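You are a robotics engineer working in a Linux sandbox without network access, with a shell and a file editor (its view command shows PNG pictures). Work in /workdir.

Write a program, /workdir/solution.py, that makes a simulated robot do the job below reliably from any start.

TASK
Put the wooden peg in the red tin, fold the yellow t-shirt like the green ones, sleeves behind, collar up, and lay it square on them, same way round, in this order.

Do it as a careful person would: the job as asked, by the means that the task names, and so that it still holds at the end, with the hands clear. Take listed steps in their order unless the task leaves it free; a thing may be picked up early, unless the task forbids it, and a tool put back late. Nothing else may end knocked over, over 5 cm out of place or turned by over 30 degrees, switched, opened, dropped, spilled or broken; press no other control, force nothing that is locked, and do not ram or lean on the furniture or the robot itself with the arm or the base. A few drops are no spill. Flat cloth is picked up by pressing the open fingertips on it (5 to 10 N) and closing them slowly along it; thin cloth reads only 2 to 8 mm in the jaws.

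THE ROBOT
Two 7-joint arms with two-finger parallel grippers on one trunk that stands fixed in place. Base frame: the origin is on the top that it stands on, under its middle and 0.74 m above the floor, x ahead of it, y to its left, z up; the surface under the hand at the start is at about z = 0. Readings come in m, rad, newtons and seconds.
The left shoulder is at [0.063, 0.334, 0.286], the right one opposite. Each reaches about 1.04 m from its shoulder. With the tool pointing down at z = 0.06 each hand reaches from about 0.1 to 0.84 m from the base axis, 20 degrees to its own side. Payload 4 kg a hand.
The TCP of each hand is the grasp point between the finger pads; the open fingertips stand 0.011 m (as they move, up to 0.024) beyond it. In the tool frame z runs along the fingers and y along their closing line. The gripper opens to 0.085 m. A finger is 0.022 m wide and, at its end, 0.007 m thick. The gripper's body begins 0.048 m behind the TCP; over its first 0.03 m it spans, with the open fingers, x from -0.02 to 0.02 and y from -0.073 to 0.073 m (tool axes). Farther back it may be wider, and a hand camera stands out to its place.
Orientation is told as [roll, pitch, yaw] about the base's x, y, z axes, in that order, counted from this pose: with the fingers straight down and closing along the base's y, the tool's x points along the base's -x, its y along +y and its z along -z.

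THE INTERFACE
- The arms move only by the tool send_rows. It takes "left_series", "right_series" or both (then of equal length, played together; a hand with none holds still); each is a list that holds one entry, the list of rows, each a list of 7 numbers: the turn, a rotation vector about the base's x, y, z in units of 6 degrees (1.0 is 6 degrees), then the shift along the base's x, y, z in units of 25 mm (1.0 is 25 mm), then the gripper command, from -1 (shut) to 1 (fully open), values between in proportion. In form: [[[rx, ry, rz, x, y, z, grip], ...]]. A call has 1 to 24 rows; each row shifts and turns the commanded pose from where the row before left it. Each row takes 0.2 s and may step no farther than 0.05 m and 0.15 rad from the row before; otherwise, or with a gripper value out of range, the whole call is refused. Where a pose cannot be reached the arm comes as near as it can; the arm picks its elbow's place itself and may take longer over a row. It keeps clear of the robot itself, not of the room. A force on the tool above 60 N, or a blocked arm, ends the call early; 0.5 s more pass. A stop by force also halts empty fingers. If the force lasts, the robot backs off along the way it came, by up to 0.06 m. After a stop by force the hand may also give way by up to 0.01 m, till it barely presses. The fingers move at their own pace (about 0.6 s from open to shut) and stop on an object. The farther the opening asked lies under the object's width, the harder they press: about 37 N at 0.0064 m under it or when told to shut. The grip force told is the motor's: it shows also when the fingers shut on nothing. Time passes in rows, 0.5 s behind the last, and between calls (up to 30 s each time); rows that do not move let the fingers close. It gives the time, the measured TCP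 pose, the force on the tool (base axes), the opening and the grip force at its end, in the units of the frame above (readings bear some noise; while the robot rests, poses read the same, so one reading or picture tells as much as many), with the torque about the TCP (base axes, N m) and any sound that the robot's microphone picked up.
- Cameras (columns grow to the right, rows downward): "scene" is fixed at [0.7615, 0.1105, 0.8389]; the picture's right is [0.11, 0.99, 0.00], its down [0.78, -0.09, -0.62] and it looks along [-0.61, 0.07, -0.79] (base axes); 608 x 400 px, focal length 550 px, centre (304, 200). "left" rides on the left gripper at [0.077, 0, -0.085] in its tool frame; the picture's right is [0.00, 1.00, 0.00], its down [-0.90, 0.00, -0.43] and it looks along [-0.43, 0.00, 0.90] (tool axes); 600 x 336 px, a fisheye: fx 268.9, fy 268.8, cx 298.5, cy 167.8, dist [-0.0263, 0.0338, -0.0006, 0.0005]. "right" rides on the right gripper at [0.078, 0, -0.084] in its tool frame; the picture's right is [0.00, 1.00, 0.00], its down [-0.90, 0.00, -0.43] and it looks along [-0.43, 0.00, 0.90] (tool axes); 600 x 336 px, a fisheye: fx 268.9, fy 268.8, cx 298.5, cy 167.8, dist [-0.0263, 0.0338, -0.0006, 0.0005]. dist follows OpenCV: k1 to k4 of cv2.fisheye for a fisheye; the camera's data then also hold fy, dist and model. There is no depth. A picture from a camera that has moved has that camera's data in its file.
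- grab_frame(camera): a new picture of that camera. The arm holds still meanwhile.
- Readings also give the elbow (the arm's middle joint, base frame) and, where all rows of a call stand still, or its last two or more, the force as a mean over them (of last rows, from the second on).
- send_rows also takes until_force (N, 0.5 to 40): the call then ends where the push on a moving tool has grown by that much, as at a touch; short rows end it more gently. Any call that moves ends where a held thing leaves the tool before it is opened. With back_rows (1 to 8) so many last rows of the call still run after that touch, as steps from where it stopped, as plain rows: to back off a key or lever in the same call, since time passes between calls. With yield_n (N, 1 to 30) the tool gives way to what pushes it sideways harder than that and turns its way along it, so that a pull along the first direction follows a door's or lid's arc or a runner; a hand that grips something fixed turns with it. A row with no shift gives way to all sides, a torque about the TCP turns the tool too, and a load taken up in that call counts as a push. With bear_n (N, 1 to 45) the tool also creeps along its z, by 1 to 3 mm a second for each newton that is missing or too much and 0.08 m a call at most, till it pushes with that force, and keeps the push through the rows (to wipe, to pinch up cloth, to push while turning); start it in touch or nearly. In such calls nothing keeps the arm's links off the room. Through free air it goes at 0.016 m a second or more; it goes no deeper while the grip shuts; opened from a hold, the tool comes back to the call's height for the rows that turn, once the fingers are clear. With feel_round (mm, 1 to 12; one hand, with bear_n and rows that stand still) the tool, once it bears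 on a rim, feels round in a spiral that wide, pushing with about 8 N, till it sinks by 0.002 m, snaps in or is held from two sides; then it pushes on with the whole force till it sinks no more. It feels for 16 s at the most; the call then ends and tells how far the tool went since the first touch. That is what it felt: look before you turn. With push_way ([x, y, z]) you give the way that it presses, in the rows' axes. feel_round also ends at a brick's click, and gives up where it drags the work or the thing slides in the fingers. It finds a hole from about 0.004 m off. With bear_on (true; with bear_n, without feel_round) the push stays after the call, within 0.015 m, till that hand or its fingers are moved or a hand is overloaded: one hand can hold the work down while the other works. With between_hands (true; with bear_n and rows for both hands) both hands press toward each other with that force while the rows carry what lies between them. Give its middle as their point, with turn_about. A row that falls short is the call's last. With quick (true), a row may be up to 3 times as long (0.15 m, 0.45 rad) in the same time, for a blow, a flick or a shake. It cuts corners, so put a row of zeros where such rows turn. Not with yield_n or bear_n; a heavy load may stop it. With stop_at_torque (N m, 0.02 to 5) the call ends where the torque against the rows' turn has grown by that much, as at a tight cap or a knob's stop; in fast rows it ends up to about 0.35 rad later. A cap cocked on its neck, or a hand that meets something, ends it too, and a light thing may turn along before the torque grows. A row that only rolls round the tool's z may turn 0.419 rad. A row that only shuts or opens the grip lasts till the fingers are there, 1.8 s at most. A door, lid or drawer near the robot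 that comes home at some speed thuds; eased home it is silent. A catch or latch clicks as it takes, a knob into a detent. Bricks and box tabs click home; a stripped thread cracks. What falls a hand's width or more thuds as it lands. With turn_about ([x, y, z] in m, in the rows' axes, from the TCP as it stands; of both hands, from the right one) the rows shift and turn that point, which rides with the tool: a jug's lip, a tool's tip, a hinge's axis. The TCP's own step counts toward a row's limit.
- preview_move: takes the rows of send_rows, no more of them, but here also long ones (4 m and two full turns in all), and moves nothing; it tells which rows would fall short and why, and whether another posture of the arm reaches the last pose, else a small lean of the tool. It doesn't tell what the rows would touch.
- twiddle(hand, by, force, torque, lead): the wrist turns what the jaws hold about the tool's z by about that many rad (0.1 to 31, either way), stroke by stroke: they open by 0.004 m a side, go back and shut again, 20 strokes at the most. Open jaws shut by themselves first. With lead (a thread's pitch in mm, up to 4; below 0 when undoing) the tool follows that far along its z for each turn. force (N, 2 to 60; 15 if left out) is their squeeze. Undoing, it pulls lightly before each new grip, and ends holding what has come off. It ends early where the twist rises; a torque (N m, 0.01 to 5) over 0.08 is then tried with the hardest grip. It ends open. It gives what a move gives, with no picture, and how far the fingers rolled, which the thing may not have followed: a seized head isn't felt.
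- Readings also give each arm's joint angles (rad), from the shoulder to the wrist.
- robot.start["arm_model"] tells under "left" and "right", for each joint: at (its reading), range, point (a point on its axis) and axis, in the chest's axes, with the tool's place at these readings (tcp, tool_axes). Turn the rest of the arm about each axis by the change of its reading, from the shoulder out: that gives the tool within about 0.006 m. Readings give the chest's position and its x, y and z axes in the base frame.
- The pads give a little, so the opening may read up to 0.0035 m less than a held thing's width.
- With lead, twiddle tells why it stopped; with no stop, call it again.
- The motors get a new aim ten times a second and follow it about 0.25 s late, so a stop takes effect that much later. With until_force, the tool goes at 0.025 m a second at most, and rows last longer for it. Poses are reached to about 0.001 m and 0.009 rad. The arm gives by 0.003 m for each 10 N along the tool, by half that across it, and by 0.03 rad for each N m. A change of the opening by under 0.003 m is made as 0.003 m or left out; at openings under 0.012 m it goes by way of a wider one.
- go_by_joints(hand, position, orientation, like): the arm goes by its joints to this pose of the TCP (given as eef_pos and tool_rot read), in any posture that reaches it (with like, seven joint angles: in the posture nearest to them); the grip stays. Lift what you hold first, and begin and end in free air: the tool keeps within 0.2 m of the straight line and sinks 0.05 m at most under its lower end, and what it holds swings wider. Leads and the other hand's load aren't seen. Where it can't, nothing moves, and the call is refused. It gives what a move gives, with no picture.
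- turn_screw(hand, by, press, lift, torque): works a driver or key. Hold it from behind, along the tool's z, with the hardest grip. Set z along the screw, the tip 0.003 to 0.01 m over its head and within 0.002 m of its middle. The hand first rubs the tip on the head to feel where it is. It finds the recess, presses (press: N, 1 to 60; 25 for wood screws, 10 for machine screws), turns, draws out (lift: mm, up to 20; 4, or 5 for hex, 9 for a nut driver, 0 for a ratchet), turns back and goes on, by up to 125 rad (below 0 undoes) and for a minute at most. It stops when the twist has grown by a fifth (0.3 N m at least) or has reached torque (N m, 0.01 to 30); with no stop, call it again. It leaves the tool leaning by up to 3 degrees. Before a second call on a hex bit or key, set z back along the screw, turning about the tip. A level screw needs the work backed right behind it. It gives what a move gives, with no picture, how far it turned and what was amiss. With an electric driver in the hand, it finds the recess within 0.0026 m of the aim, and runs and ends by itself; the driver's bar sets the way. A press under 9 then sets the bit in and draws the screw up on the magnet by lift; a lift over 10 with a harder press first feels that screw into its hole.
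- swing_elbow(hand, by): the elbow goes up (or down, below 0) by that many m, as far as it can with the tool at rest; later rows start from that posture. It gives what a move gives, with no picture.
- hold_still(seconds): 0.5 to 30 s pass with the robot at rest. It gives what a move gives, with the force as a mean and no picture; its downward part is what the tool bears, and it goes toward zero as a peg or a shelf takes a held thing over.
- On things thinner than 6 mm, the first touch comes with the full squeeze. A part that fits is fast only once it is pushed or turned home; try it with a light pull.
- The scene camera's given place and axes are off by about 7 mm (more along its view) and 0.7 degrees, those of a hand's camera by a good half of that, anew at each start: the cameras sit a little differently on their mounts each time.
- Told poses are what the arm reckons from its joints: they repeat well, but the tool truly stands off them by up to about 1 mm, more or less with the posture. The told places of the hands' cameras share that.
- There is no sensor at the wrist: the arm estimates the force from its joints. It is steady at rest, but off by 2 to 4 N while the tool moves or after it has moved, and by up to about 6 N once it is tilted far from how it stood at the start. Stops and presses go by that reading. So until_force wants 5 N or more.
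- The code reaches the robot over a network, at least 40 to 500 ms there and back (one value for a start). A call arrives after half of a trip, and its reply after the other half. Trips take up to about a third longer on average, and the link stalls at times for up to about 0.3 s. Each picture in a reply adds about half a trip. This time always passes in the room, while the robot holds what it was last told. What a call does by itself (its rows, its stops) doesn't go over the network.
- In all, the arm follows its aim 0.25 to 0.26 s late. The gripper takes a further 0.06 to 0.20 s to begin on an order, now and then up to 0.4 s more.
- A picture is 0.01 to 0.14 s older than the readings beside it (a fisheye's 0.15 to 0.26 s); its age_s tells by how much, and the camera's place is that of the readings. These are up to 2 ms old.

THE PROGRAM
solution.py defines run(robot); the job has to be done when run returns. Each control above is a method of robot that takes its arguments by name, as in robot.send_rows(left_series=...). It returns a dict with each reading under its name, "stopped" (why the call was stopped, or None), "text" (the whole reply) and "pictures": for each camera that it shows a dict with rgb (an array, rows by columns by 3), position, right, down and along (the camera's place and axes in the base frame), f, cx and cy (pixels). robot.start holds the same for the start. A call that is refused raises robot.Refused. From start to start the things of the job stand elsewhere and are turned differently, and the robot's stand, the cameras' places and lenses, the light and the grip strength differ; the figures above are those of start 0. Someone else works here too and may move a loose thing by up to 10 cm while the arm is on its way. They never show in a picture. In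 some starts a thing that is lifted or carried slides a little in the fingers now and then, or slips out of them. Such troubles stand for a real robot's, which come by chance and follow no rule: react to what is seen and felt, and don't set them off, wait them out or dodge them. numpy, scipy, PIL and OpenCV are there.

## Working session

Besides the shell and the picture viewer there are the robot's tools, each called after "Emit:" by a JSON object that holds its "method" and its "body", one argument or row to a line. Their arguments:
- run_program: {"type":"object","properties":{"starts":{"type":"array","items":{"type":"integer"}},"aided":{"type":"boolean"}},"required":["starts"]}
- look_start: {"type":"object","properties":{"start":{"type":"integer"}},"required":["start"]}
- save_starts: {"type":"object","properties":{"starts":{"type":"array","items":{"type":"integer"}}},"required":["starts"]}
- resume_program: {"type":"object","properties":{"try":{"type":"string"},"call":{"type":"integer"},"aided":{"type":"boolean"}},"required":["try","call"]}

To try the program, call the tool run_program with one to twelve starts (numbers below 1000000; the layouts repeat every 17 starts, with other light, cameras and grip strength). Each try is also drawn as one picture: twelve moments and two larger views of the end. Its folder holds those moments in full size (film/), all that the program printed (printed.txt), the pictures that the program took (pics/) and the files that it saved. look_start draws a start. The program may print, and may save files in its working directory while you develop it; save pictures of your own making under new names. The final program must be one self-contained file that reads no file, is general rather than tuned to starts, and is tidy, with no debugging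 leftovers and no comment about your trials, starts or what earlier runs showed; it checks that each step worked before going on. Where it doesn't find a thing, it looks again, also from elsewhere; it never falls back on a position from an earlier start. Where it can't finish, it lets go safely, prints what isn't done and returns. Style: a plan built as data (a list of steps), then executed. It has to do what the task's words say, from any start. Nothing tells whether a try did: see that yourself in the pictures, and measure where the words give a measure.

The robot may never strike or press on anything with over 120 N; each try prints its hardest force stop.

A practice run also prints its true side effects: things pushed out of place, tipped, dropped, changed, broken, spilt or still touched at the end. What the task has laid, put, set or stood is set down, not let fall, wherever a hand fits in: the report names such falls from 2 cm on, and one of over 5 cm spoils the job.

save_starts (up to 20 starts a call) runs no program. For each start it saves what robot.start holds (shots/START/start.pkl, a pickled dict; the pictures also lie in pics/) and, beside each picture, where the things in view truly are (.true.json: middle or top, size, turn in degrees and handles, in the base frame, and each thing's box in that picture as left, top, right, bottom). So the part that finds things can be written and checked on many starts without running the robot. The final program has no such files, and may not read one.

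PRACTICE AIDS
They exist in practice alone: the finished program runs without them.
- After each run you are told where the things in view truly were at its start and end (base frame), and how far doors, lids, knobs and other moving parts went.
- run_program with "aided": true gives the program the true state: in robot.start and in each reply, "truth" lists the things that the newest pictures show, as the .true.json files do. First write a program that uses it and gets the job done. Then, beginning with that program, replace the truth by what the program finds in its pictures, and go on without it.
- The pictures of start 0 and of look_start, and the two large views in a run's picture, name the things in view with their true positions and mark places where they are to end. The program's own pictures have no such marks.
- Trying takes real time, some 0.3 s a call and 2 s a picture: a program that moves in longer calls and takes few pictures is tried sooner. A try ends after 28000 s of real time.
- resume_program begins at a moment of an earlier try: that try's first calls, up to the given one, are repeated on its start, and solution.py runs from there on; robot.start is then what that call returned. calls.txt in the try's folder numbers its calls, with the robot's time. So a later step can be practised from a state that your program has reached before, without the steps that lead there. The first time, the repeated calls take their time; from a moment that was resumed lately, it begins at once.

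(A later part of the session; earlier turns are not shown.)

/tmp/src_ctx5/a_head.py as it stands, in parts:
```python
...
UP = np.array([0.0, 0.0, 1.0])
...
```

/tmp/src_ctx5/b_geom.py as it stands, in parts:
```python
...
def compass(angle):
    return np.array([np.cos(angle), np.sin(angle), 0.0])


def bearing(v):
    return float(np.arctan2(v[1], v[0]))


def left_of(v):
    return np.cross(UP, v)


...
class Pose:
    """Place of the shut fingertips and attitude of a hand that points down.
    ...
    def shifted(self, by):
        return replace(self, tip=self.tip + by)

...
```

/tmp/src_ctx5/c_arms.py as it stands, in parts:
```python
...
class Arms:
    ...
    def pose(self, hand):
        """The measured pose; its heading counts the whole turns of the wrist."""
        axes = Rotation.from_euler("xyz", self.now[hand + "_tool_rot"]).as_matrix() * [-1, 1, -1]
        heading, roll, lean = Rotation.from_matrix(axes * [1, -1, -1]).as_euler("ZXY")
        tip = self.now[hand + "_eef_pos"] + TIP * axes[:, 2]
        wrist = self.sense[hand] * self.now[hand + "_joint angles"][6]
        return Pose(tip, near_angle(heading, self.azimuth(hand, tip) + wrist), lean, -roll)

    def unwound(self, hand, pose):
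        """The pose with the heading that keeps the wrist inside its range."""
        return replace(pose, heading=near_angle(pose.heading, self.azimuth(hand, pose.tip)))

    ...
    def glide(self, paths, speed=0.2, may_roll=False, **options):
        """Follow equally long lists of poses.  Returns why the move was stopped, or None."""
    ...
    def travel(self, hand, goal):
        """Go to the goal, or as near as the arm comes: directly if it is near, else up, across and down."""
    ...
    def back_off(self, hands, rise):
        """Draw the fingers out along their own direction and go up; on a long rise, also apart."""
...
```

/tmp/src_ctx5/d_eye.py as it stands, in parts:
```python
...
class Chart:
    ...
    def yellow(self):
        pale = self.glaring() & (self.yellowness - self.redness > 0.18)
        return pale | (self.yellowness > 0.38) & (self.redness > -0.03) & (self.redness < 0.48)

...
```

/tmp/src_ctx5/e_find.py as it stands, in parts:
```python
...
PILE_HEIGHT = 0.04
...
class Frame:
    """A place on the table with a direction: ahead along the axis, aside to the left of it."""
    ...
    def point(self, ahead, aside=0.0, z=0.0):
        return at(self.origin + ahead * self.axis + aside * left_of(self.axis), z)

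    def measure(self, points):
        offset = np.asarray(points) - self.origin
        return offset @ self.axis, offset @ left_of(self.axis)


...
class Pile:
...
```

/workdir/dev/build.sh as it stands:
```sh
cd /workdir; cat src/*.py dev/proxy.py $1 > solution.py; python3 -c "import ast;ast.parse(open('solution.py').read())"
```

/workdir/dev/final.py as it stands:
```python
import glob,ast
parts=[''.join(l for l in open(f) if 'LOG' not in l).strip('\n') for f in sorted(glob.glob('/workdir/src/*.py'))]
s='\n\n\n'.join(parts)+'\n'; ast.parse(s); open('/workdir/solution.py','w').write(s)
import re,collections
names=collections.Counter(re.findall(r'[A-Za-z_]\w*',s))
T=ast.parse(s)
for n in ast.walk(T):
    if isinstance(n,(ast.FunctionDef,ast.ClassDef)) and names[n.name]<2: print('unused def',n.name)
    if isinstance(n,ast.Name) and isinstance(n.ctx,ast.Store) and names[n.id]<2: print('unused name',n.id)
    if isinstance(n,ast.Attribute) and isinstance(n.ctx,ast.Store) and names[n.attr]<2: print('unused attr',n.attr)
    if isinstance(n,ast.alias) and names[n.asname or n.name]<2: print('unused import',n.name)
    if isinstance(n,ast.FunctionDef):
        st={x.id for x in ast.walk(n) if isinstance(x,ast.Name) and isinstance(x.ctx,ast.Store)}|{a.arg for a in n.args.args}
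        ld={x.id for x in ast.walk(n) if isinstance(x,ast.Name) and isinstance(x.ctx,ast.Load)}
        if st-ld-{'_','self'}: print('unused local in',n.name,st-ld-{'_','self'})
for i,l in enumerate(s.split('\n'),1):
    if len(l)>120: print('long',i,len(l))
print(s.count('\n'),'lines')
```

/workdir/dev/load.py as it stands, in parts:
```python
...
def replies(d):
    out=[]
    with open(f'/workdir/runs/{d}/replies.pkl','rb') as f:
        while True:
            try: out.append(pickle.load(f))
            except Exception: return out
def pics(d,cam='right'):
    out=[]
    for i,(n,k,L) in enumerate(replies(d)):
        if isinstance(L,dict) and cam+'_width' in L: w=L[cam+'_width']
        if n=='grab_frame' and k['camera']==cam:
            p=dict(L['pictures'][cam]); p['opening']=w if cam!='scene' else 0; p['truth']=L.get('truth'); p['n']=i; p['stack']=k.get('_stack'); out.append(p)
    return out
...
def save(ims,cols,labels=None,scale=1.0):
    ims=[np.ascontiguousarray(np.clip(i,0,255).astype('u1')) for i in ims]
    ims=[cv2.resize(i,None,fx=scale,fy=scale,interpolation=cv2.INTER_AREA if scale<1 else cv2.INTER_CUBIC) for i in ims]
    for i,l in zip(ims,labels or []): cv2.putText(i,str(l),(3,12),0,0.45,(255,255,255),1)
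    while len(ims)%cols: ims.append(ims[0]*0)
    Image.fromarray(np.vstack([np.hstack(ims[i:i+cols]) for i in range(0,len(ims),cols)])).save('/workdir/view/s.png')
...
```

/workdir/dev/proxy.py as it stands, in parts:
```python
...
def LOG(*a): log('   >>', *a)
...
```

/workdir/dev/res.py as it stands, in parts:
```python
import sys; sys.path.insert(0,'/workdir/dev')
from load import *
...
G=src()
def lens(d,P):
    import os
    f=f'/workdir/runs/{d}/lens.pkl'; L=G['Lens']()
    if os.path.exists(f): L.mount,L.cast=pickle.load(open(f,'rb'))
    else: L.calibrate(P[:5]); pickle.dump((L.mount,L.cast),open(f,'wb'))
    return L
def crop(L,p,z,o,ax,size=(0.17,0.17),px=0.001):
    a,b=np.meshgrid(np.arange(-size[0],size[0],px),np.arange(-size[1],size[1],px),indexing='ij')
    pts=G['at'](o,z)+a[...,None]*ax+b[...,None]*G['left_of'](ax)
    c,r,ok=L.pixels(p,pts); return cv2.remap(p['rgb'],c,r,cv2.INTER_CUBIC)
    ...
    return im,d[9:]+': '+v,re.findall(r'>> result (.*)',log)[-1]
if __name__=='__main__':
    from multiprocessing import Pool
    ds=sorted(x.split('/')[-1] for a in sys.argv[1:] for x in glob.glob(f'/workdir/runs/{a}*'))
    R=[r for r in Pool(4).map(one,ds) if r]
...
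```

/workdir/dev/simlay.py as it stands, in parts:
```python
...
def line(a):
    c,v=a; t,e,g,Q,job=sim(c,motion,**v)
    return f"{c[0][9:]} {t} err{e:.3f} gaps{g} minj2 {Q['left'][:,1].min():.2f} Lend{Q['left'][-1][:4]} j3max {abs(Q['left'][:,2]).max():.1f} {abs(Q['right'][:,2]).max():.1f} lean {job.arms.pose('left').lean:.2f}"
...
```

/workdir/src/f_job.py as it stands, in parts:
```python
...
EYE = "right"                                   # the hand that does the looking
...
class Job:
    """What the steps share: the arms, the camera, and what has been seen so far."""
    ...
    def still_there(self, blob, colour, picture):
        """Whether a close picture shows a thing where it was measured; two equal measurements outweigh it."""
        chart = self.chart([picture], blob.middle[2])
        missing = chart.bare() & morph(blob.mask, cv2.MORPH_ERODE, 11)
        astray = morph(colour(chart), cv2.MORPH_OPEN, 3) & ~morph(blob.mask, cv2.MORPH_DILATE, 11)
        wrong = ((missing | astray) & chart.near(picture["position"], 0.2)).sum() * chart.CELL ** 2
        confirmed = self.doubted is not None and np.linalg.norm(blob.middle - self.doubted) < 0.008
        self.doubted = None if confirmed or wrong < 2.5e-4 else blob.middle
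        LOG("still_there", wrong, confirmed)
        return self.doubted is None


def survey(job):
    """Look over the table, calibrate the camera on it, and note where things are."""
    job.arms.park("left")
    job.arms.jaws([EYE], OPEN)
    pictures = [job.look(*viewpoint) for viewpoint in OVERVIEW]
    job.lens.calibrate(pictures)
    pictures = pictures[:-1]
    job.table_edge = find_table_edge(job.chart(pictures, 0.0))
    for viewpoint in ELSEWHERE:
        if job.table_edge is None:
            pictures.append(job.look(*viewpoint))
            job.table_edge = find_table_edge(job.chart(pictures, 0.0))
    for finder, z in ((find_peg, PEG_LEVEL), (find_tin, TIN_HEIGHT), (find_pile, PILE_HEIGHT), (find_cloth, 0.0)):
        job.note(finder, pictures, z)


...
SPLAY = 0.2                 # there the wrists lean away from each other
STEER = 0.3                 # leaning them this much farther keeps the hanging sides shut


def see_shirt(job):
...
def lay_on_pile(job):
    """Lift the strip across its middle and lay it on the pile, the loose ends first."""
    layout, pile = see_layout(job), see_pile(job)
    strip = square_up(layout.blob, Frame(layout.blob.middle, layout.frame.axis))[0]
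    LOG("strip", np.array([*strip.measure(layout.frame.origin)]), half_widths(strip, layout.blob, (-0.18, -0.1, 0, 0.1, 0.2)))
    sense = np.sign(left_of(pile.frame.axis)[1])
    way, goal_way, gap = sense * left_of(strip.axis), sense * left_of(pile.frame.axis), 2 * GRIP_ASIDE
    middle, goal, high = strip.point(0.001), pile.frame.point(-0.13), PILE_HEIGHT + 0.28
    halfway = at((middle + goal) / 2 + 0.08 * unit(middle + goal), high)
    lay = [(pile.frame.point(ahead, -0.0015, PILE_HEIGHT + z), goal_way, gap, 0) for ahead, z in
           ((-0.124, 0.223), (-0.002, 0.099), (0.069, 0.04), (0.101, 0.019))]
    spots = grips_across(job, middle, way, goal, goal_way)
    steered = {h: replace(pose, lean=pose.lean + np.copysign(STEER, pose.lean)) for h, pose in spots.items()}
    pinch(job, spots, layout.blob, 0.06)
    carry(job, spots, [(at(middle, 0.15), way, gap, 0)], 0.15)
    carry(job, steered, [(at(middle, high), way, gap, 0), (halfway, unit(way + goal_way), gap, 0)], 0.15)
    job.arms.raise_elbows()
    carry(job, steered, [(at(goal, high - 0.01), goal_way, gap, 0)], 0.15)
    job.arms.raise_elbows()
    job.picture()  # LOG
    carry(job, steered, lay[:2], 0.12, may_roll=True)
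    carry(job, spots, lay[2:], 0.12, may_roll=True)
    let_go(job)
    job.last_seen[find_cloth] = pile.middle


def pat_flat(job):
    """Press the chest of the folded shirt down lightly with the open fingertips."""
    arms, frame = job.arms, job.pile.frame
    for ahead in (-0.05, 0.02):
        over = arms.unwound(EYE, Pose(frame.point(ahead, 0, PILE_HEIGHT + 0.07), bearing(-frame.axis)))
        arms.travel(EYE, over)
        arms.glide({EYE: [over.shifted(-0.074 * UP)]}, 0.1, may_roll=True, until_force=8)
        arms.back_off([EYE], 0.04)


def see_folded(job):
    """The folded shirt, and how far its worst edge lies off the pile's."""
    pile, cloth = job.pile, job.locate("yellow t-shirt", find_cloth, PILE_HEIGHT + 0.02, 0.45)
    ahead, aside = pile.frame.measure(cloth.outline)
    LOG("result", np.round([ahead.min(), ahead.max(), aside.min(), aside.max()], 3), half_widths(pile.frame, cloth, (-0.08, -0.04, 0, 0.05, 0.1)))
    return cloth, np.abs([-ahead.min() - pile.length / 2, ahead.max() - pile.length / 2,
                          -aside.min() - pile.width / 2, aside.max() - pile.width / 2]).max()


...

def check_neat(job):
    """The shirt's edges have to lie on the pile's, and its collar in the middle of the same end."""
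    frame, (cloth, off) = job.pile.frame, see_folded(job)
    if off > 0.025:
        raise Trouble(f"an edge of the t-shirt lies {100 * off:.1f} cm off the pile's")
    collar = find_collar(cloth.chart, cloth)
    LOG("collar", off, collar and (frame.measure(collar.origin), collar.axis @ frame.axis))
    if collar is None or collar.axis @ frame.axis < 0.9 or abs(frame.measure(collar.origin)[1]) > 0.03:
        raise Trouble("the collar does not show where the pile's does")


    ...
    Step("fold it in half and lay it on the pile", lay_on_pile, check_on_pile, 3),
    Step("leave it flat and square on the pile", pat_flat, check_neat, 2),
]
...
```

```bash
cd /workdir; cat > dev/judge.py <<'E'
import sys,json,os; sys.path.insert(0,'/workdir/dev')
from res import *
PILE={0:(0.517,0.162,48),1:(0.568,0.207,44),2:(0.537,0.174,46),3:(0.496,0.148,47),4:(0.524,0.17,45),5:(0.525,0.164,47),6:(0.351,0.319,89),7:(0.569,0.145,47),8:(0.548,0.187,46),9:(0.553,0.199,48),10:(0.573,0.142,46),11:(0.535,0.174,44),12:(0.534,0.173,45),13:(0.519,0.15,46),14:(0.529,0.109,46)}
if os.path.exists('/workdir/dev/piles.json'): PILE.update({int(k):v for k,v in json.load(open('/workdir/dev/piles.json')).items()})
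def disk(d):
    out=[]
    for f in sorted(glob.glob(f'/workdir/runs/{d}/pics/*_right.json')):
        p={k:(np.array(v) if k in('position','right','down','along') else v) for k,v in json.load(open(f)).items()}
        p['rgb']=np.array(Image.open(f[:-4]+'png').convert('RGB')); p['opening']=0.085; out.append(p)
    return out
def one(d):
    P=disk(d); P=[p for p in P if abs(p['position'][2]-0.55)<0.05 or p is not P[0]]; L=lens(d,P)
    x,y,a=PILE[int(d.split('start')[1])%17]; F=G['Frame'](np.array([x,y,0.]),G['compass'](np.radians(a-90)))
    b=G['find_cloth'](G['Chart'](L,[P[-1]],0.056))
    im=crop(L,P[-1],0.056,F.origin,F.axis).copy(); cv2.rectangle(im,(170-107,170-122),(170+107,170+122),(255,0,255),1)
    if b is None: return im,d[9:],'no cloth'
    ah,si=F.measure(b.outline); sq=G['square_up'](b,F)[0]; c=G['find_collar'](b.chart,b)
    e=np.round(1000*np.array([-ah.min()-.122,ah.max()-.122,-si.min()-.1075,si.max()-.1075])).astype(int)
    return im,d[9:],f"past edges(collar,fold,l,r) mm {e.tolist()} size diff {[int(e[0]+e[1]),int(e[2]+e[3])]} turn {np.degrees(G['near_angle'](G['bearing'](sq.axis)-G['bearing'](F.axis))):.1f} collar aside {c and round(1000*F.measure(c.origin)[1])} full {b.fullness:.2f} mount {np.abs(L.mount).max():.3f}"
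if __name__=='__main__':
    from multiprocessing import Pool
    ds=sorted(x.split('/')[-1] for a in sys.argv[1:] for x in glob.glob(f'/workdir/runs/{a}*'))
    R=Pool(2).map(one,ds)
    for r in R: print(r[1],r[2])
    save([r[0] for r in R],4,[r[1] for r in R])
E
ls runs/020_start5100/pics | grep png | tr '\n' ' '; echo; python3 dev/judge.py 020
```

```text
000_left.png 000_right.png 000_scene.png 005_right.png 008_right.png 010_right.png 013_right.png 017_right.png 023_right.png 025_right.png 029_right.png 037_right.png 049_right.png 050_right.png 053_right.png 056_right.png 064_right.png 082_right.png 083_right.png 091_right.png 107_right.png 108_right.png 110_right.png 117_right.png 140_right.png 152_right.png 
5100 past edges(collar,fold,l,r) mm [3, -5, 8, 2] size diff [-2, 10] turn 0.9 collar aside 4 full 0.90 mount 0.005
5101 past edges(collar,fold,l,r) mm [3, 5, -10, 15] size diff [8, 5] turn -3.5 collar aside 27 full 0.91 mount 0.004
5102 past edges(collar,fold,l,r) mm [1, -2, 4, -4] size diff [-1, 0] turn 1.7 collar aside 2 full 0.90 mount 0.008
5103 past edges(collar,fold,l,r) mm [6, -5, 0, 1] size diff [1, 1] turn 0.2 collar aside 0 full 0.90 mount 0.004
5104 past edges(collar,fold,l,r) mm [-2, 4, 4, -3] size diff [2, 1] turn 1.2 collar aside -1 full 0.91 mount 0.011
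5105 past edges(collar,fold,l,r) mm [0, 1, -9, 12] size diff [1, 3] turn -1.5 collar aside 21 full 0.90 mount 0.008
5106 past edges(collar,fold,l,r) mm [4, -3, 11, -12] size diff [1, -1] turn 1.8 collar aside -7 full 0.88 mount 0.007
5107 past edges(collar,fold,l,r) mm [0, -1, 7, 1] size diff [-1, 8] turn -1.0 collar aside 8 full 0.89 mount 0.006
5108 past edges(collar,fold,l,r) mm [-2, 2, -6, 14] size diff [0, 8] turn -2.2 collar aside 9 full 0.89 mount 0.011
5109 past edges(collar,fold,l,r) mm [4, -1, -3, 9] size diff [3, 6] turn -0.8 collar aside 7 full 0.90 mount 0.008
5110 past edges(collar,fold,l,r) mm [4, -1, -5, 9] size diff [3, 4] turn -2.2 collar aside 14 full 0.91 mount 0.006
5111 past edges(collar,fold,l,r) mm [7, -3, 4, 5] size diff [4, 9] turn 0.6 collar aside 10 full 0.89 mount 0.010
```

View /workdir/view/s.png

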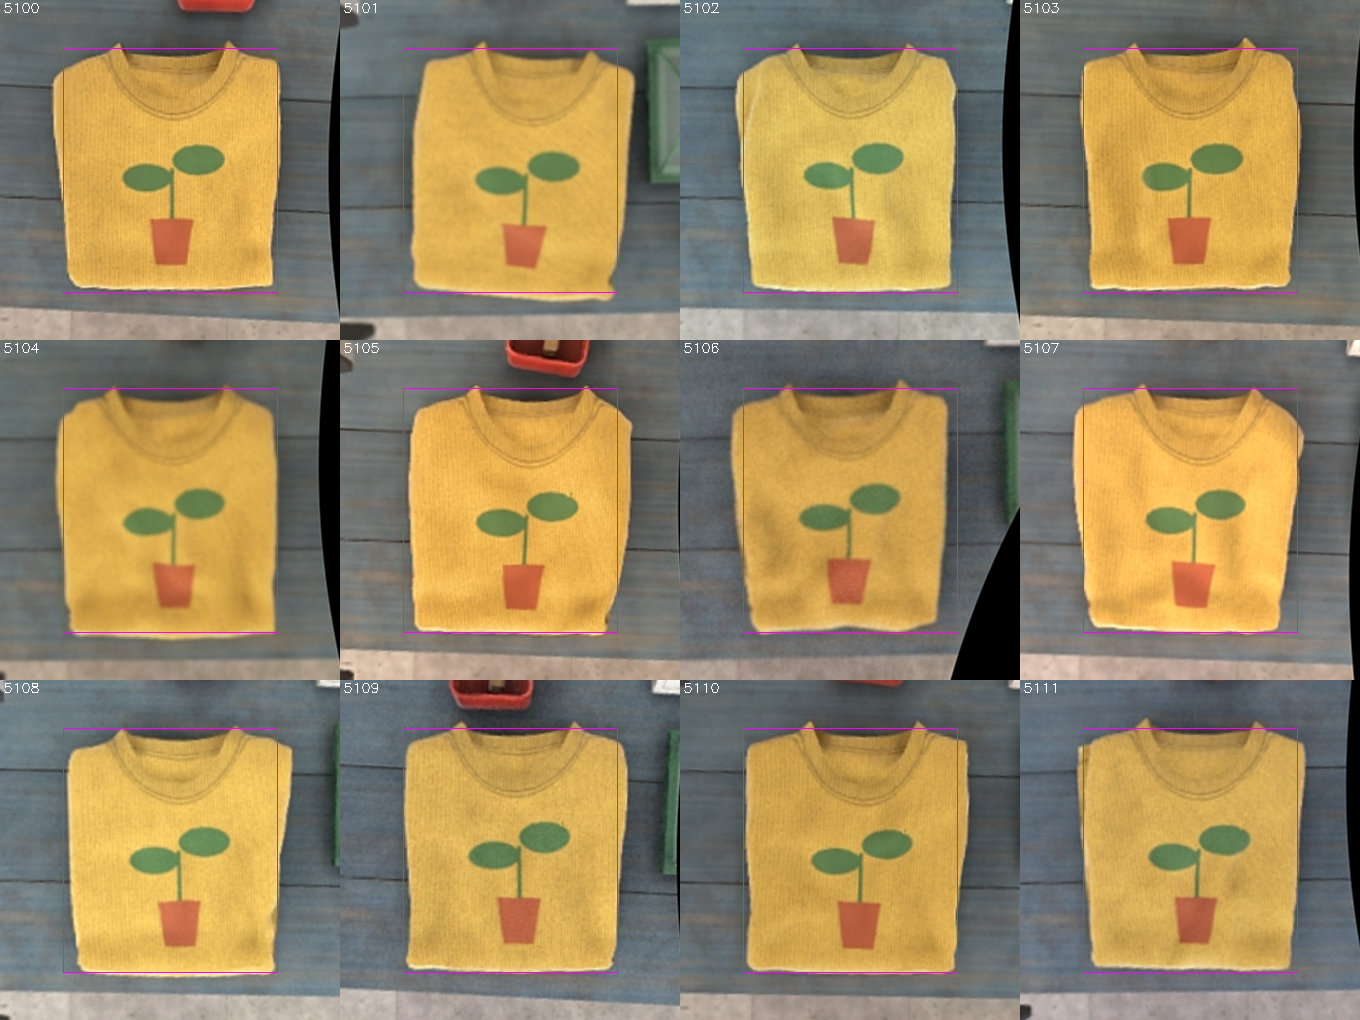

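```bash
cd /workdir; python3 - <<'E'
import sys; sys.path.insert(0,'/workdir/dev')
from load import *
ims=[];lab=[]
for s in (143,145,154,155,159,150):
    P=[p for p in pics(f'019_start{s}') if p['stack'][1]=='lay_on_pile']
    ims.append(P[-1]['rgb']); lab.append(s)
    y=[t for t in P[-1]['truth'] if 'yellow' in t['name']]
    print(s,np.round(P[-1]['position'],3),y and (y[0]['neck'],y[0]['own_corners'][:2]))
save(ims,3,lab,0.75)
E
```

```text
143 [0.346 0.102 0.368] ([0.452, 0.278, 0.097], [[0.454, 0.189, 0.089], [0.492, 0.271, 0.089]])
145 [0.327 0.148 0.368] ([0.421, 0.302, 0.097], [[0.445, 0.242, 0.092], [0.482, 0.312, 0.087]])
154 [0.344 0.17  0.37 ] ([0.47, 0.325, 0.091], [[0.461, 0.259, 0.086], [0.513, 0.33, 0.086]])
155 [0.312 0.131 0.369] ([0.42, 0.29, 0.101], [[0.433, 0.239, 0.092], [0.478, 0.297, 0.087]])
159 [0.218 0.136 0.368] ([0.18, 0.329, 0.101], [[0.234, 0.271, 0.091], [0.206, 0.364, 0.091]])
150 [0.304 0.067 0.368] ([0.417, 0.219, 0.1], [[0.434, 0.172, 0.093], [0.458, 0.213, 0.102]])
```

View /workdir/view/s.png

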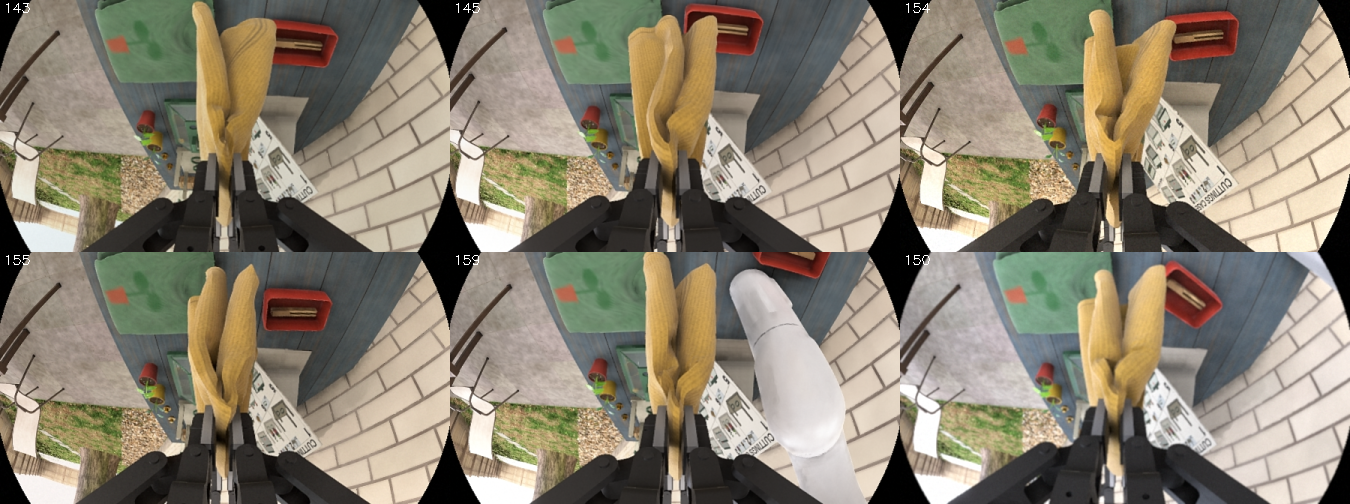

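```bash
cd /workdir; cat > dev/hover.py <<'E'
import sys; sys.path.insert(0,'/workdir/dev')
from res import *
def one(d):
    log=open(f'/workdir/runs/{d}/log.txt').read()
    if 'result' not in log: return None
    P=pics(d); L=lens(d,P); m=re.findall(r'>> pile \[(.*?)\] (\S+)',log)[-1]
    F=G['Frame'](np.array(m[0].split(),float),G['compass'](np.radians(float(m[1]))))
    H=[p for p in P if p['stack'][1]=='lay_on_pile'][-1]
    E=[p for p in P if p['stack'][1]=='look' and p['n']>H['n']][0]
    Y=lambda p:[t for t in p['truth'] if 'yellow' in t['name']][0]
    f=lambda q:np.round(1000*np.array([*F.measure(np.array(q)),q[2]])).astype(int).tolist()
    h,e=Y(H),Y(E)
    res=np.array(re.findall(r'>> result \[(.*?)\]',log)[0].split(),float)*1000
    # shoulder tip in the picture: the yellow pixel, on the collar side, whose ray meets z=0.1 at the least aside
    c=G['Chart'](L,[dict(H,opening=0.005)],0.1); ah,si=F.measure(c.points); y=G['morph'](c.yellow(),cv2.MORPH_OPEN,5)&(np.abs(ah+0.13)<0.1)&(np.abs(si)<0.2)
    tip=[round(1000*si[y&k].min()) if (y&k).any() else 0 for k in (ah<-0.14,ah>-0.13)]
    return [d[9:],f(h['neck']),f(np.mean(h['own_corners'][:2],0)),tip,f(e['neck'])[1],f(np.mean(e['own_corners'][:2],0))[1],res[2:].astype(int).tolist()]
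if __name__=='__main__':
    from multiprocessing import Pool
    ds=sorted(x.split('/')[-1] for a in sys.argv[1:] for x in glob.glob(f'/workdir/runs/{a}*'))
    R=[r for r in Pool(2).map(one,ds) if r]
    for r in R: print(*r)
    off=np.array([0 if int(r[0])<143 else -4 for r in R])
    A=np.array([[r[1][1],r[2][1],r[3][0],r[3][1],r[4]-o,r[5]-o,r[6][0]-o,r[6][1]-o] for r,o in zip(R,off)],float)
    np.set_printoptions(precision=2,suppress=True); print(A.mean(0),A.std(0)); print(np.corrcoef(A.T)[:4,4:]); print(np.corrcoef(A.T)[0,:4])
E
python3 dev/hover.py 014 019
```

```text
104 [-163, 7, 95] [-122, 5, 90] [-68, -77] 1 0 [-111, 108]
105 [-139, 8, 99] [-120, 7, 90] [-78, -81] -2 8 [-110, 108]
106 [-182, -1, 104] [-126, -3, 95] [-75, -75] -1 -14 [-110, 102]
107 [-161, 8, 93] [-119, 2, 89] [-71, -70] 19 9 [-103, 113]
108 [-156, 5, 98] [-129, 9, 92] [-74, -82] 7 2 [-101, 114]
109 [-154, 9, 104] [-123, 15, 85] [-58, -72] 26 27 [-102, 118]
110 [-184, -11, 102] [-119, 3, 98] [-62, -62] -3 -5 [-106, 106]
111 [-163, 5, 102] [-117, -1, 93] [-75, -72] 8 4 [-101, 112]
112 [-160, -1, 99] [-115, 1, 90] [-71, -82] -1 2 [-108, 105]
113 [-158, 1, 89] [-119, -2, 87] [-74, -80] 10 4 [-102, 117]
114 [-156, 7, 93] [-123, -2, 90] [-68, -80] 23 12 [-98, 122]
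143 [-173, 14, 97] [-125, -6, 89] [-73, -100] 10 -10 [-121, 108]
144 [-161, 4, 98] [-115, 12, 85] [-83, -66] -5 19 [-111, 108]
145 [-164, -12, 97] [-115, -2, 90] [-78, -77] -10 2 [-114, 99]
146 [-148, 4, 93] [-126, -1, 88] [-61, -89] 1 -6 [-114, 97]
147 [-176, -6, 104] [-108, 6, 92] [-71, -70] 0 3 [-112, 112]
148 [-151, 5, 102] [-130, -1, 91] [-79, -73] 0 -9 [-110, 102]
149 [-144, 4, 88] [-114, -4, 96] [-74, -67] 4 -4 [-112, 111]
150 [-155, 1, 100] [-116, 2, 98] [-78, -58] 1 2 [-104, 110]
154 [-154, 11, 91] [-120, 2, 86] [-73, -82] 17 7 [-106, 113]
155 [-161, 3, 101] [-120, 11, 90] [-77, -72] -11 0 [-113, 105]
158 [-159, 9, 102] [-129, 10, 91] [-95, -75] 2 12 [-116, 106]
159 [-168, 7, 101] [-128, -5, 91] [-75, -92] 7 -6 [-112, 106]
[   3.52    2.52  -73.52  -76.26    6.57    4.65 -106.48  110.87] [6.28 5.74 7.44 9.32 8.92 9.07 4.54 5.37]
[[ 0.61  0.24 -0.    0.39]
 [-0.09  0.68  0.11  0.17]
 [ 0.33 -0.11  0.23  0.07]
 [-0.23  0.27  0.39  0.11]]
[ 1.    0.08 -0.11 -0.44]
```

```bash
cd /workdir; tail -24 runs/020_start5101/calls.txt | tr '\n' ';'; python3 - <<'E'
p='src/f_job.py'; s=open(p).read()
a=s.index("def pat_flat(job):"); b=s.index("def see_folded(job):")
s=s[:a]+s[b:]
s=s.replace('''def check_neat(job):''','''def pat_square(job):
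    """Press each end of the folded shirt down with the open fingertips, and slide it onto the pile's middle line."""
    arms, frame = job.arms, job.pile.frame
    for end in (-1, 1):
        ahead, aside = frame.measure(see_folded(job)[0].outline)
        edges = aside[end * ahead > 0.03]
        astray = (edges.max() + edges.min()) / 2
        LOG("astray", astray)
        over = arms.unwound(EYE, Pose(frame.point(end * 0.05, astray, PILE_HEIGHT + 0.07), bearing(-frame.axis)))
        arms.travel(EYE, over)
        arms.glide({EYE: [over.shifted(-0.074 * UP)]}, 0.1, may_roll=True, until_force=8)
        if abs(astray) > 0.005:
            arms.glide({EYE: [arms.pose(EYE).shifted(-astray * left_of(frame.axis))]}, 0.02, may_roll=True)
        arms.back_off([EYE], 0.04)


def check_neat(job):''').replace("pat_flat, check_neat","pat_square, check_neat")
open(p,'w').write(s)
E
cat > dev/x5.py <<'E'

def _run(robot):
    S = _pk.load(open('/workdir/runs/019_start154/replies.pkl', 'rb'))[2]
    robot.start = {**S, **robot.hold_still(seconds=0.5)}
    job = Job(robot); job.lens.mount, job.lens.cast = _pk.load(open('/workdir/runs/020_start5101/lens.pkl', 'rb'))
    job.pile = Pile(None, Frame(np.array([0.568, 0.207, 0]), compass(np.radians(-46))), 0.244, 0.215)
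    job.last_seen[find_cloth] = job.pile.middle
    pat_square(job); check_neat(job)
E
sh dev/build.sh dev/x5.py
```

```text
102 259.8 s swing_elbow;103 260.9 s swing_elbow;104 263.9 s send_rows;105 265.0 s swing_elbow;106 266.1 s swing_elbow;107 269.6 s send_rows;108 272.3 s send_rows;109 273.7 s send_rows;110 275.9 s send_rows;111 283.4 s go_by_joints;112 284.9 s send_rows;113 293.4 s go_by_joints;114 293.7 s grab_frame;115 298.9 s go_by_joints;116 300.8 s go_by_joints;117 302.6 s send_rows;118 306.2 s send_rows;119 308.3 s send_rows;120 309.5 s send_rows;121 313.1 s send_rows;122 314.4 s send_rows;123 317.2 s send_rows;124 323.2 s go_by_joints;125 323.5 s grab_frame;
```

Emit:
{"method": "resume_program", "body": {
  "try": "020_start5101",
  "call": 114,
  "aided": true
}}

```text
start 5101: the program ran to its end; ended at 341 s after 20 calls; force stops 0; side effects: none; picture: runs/021_start5101/film.png
truly, at the start (base frame, m): wooden peg middle [0.298, 0.262, 0.008], turned 156.0 degrees; tin top [0.361, 0.405, 0.004], turned 57.0 degrees; yellow gardening t-shirt middle [0.228, -0.094, 0.011], its own corners (two of the hem, then the upper outer ends) [[0.491, -0.066, 0.004], [0.204, 0.133, 0.002], [0.157, 0.007, 0.001], [0.219, -0.262, 0.019]], the middle of its top edge [0.074, -0.17, 0.002], 62% lying open; leaflet middle [0.609, 0.65, 0.133], turned 45.0 degrees; red tin middle [0.361, 0.405, 0.02], turned 57.0 degrees; case roof middle [0.707, 0.439, 0.045], turned 45.0 degrees; folded green t-shirt middle [0.568, 0.207, 0.031], turned 44.0 degrees; folded green t-shirt middle [0.569, 0.204, 0.01], turned 41.0 degrees; pothos cutting middle [0.781, 0.308, 0.052], turned 45.0 degrees; mint cutting middle [0.859, 0.386, 0.056],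 turned 45.0 degrees
truly, at the end (base frame, m): wooden peg middle [0.362, 0.41, 0.012], turned 146.0 degrees; tin top [0.358, 0.401, 0.004], turned 57.0 degrees; yellow gardening t-shirt middle [0.578, 0.202, 0.055], its own corners (two of the hem, then the upper outer ends) [[0.481, 0.249, 0.05], [0.531, 0.298, 0.051], [0.516, 0.22, 0.056], [0.541, 0.24, 0.047]], the middle of its top edge [0.499, 0.302, 0.043], 28% lying open; folded green t-shirt middle [0.568, 0.207, 0.031], turned 44.0 degrees; folded green t-shirt middle [0.569, 0.204, 0.01], turned 41.0 degrees; pothos cutting middle [0.781, 0.308, 0.052], turned 45.0 degrees; red tin middle [0.358, 0.401, 0.02], turned 57.0 degrees
```

```bash
cd /workdir; grep -E ">>|pat_square t=" runs/021_start5101/log.txt | sed 's/np.float64//g' | cut -c1-150; python3 - <<'E'
import sys; sys.path.insert(0,'/workdir/dev')
from res import *
L=lens('020_start5101',None); o=np.array([0.568,0.207,0]); ax=G['compass'](np.radians(-46)); ims=[]
for p in pics('021_start5101'):
    im=crop(L,p,0.056,o,ax).copy(); cv2.rectangle(im,(63,48),(277,292),(255,0,255),1); ims.append(im)
    print([(t['top_z'],t['centre']) for t in p['truth'] if 'yellow' in t['name']])
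save(ims,len(ims))
E
```

```text
   >> result [-0.12   0.126 -0.096  0.12 ] [[87,120],[91,117],[93,114],[93,110],[93,101]]
   >> astray 0.013946108602768008
3 GBJ swing<travel<pat_square t=300.7 real=1066  r [0.48, 0.175, 0.324] like [0.9, 0.9, 0.0, 0.5, 0.0, 1.8, 1.4] got [0.8, 0.9, -0.1, 0.5, 0.1, 1.7, 1
4 GBJ swing<travel<pat_square t=302.8 real=1068  r [0.54, 0.249, 0.144] like [0.9, 1.1, 0.0, 0.5, 0.0, 1.5, 1.4] got [0.9, 1.1, -0.1, 0.5, 0.1, 1.3, 1
5 travel<pat_square t=303.7 real=1069  | r [0.541, 0.25, 0.133] w=0.0852 g=0.1 Fz=-1.3 j=[0.8, 1.2, -0.2, 0.5, 0.1, 1.3, 1.5]
8 back_off<pat_square t=310.4 real=1118  | r [0.529, 0.236, 0.137] w=0.0852 g=0.2 Fz=-3.0 j=[0.8, 1.1, -0.2, 0.5, 0.1, 1.3, 1.4]
   >> result [-0.123  0.125 -0.097  0.117] [[92,117],[96,114],[97,111],[95,108],[93,99]]
   >> astray 0.006943005370761382
12 GBJ swing<travel<pat_square t=323.7 real=1134  r [0.544, 0.116, 0.324] like [0.8, 0.9, 0.0, 0.5, 0.0, 1.8, 1.6] got [0.7, 0.9, -0.1, 0.5, 0.1, 1.7,
13 GBJ swing<travel<pat_square t=325.6 real=1137  r [0.605, 0.174, 0.144] like [0.8, 1.1, 0.0, 0.5, 0.0, 1.5, 1.6] got [0.7, 1.1, -0.1, 0.5, 0.1, 1.4,
14 travel<pat_square t=326.6 real=1139  | r [0.605, 0.172, 0.133] w=0.0852 g=0.0 Fz=-2.2 j=[0.7, 1.1, -0.1, 0.5, 0.1, 1.3, 1.6]
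17 back_off<pat_square t=333.0 real=1187  | r [0.597, 0.167, 0.136] w=0.0852 g=0.0 Fz=-0.9 j=[0.7, 1.1, -0.1, 0.5, 0.1, 1.4, 1.6]
   >> result [-0.122  0.126 -0.099  0.117] [[91,116],[97,115],[98,110],[96,106],[94,98]]
   >> collar 0.009050939324005011 (((-0.11847274647351884), (0.01702684183932325)), (0.9986815284063385))
[(0.081, [0.581, 0.204, 0.057])]
[(0.08, [0.578, 0.203, 0.056])]
[(0.078, [0.578, 0.202, 0.055])]
```

View /workdir/view/s.png

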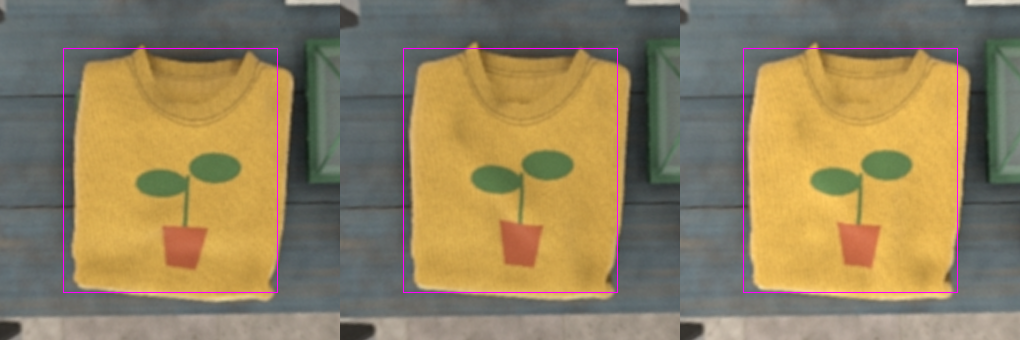

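```bash
cd /workdir; python3 - <<'E'
p='src/f_job.py'; s=open(p).read()
a=s.index("def pat_square(job):"); b=s.index("def check_neat(job):")
s=s[:a]+'''def pat_square(job):
    """Pat each half of the folded shirt down; one that lies askew is slid to the pile's middle line."""
    arms, frame = job.arms, job.pile.frame
    for spot in (-0.05, 0.025):
        ahead, aside = frame.measure(see_folded(job)[0].outline)
        edges = aside[np.sign(spot) * ahead > 0.03]
        astray = (edges.max() + edges.min()) / 2
        LOG("astray", astray)
        over = arms.unwound(EYE, Pose(frame.point(spot, astray, PILE_HEIGHT + 0.07), bearing(-frame.axis)))
        arms.travel(EYE, over)
        arms.glide({EYE: [over.shifted(-0.074 * UP)]}, 0.1, may_roll=True, until_force=8)
        if abs(astray) > 0.008:
            slide = -(astray + np.copysign(SLACK, astray)) * left_of(frame.axis)
            arms.glide({EYE: [arms.pose(EYE).shifted(slide)]}, 0.02, may_roll=True)
        arms.back_off([EYE], 0.04)


'''+s[b:]
s=s.replace('''hanging sides shut
''','''hanging sides shut
SLACK = 0.005               # the layers give this much before they follow a sliding finger
''',1)
s=s.replace("ahead, -0.0015, PILE_HEIGHT","ahead, -0.003, PILE_HEIGHT")
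open(p,'w').write(s)
E
sh dev/build.sh; timeout 500 python3 dev/fake.py 17 | tail -3; python3 dev/final.py; grep -n -B2 -A2 "^SLACK" solution.py; python3 -c "print([s%17 for s in [70018,70019,70020,70021,70022,70023,70024,70025,70026,70027,70028,70029]])"
```

```text
Done: the peg is in the tin and the t-shirt lies folded on the pile.
unused def run
1209 lines
994-SPLAY = 0.2                 # there the wrists lean away from each other
995-STEER = 0.3                 # leaning them this much farther keeps the hanging sides shut
996:SLACK = 0.005               # the layers give this much before they follow a sliding finger
997-
998-
[12, 13, 14, 15, 16, 0, 1, 2, 3, 4, 5, 6]
```

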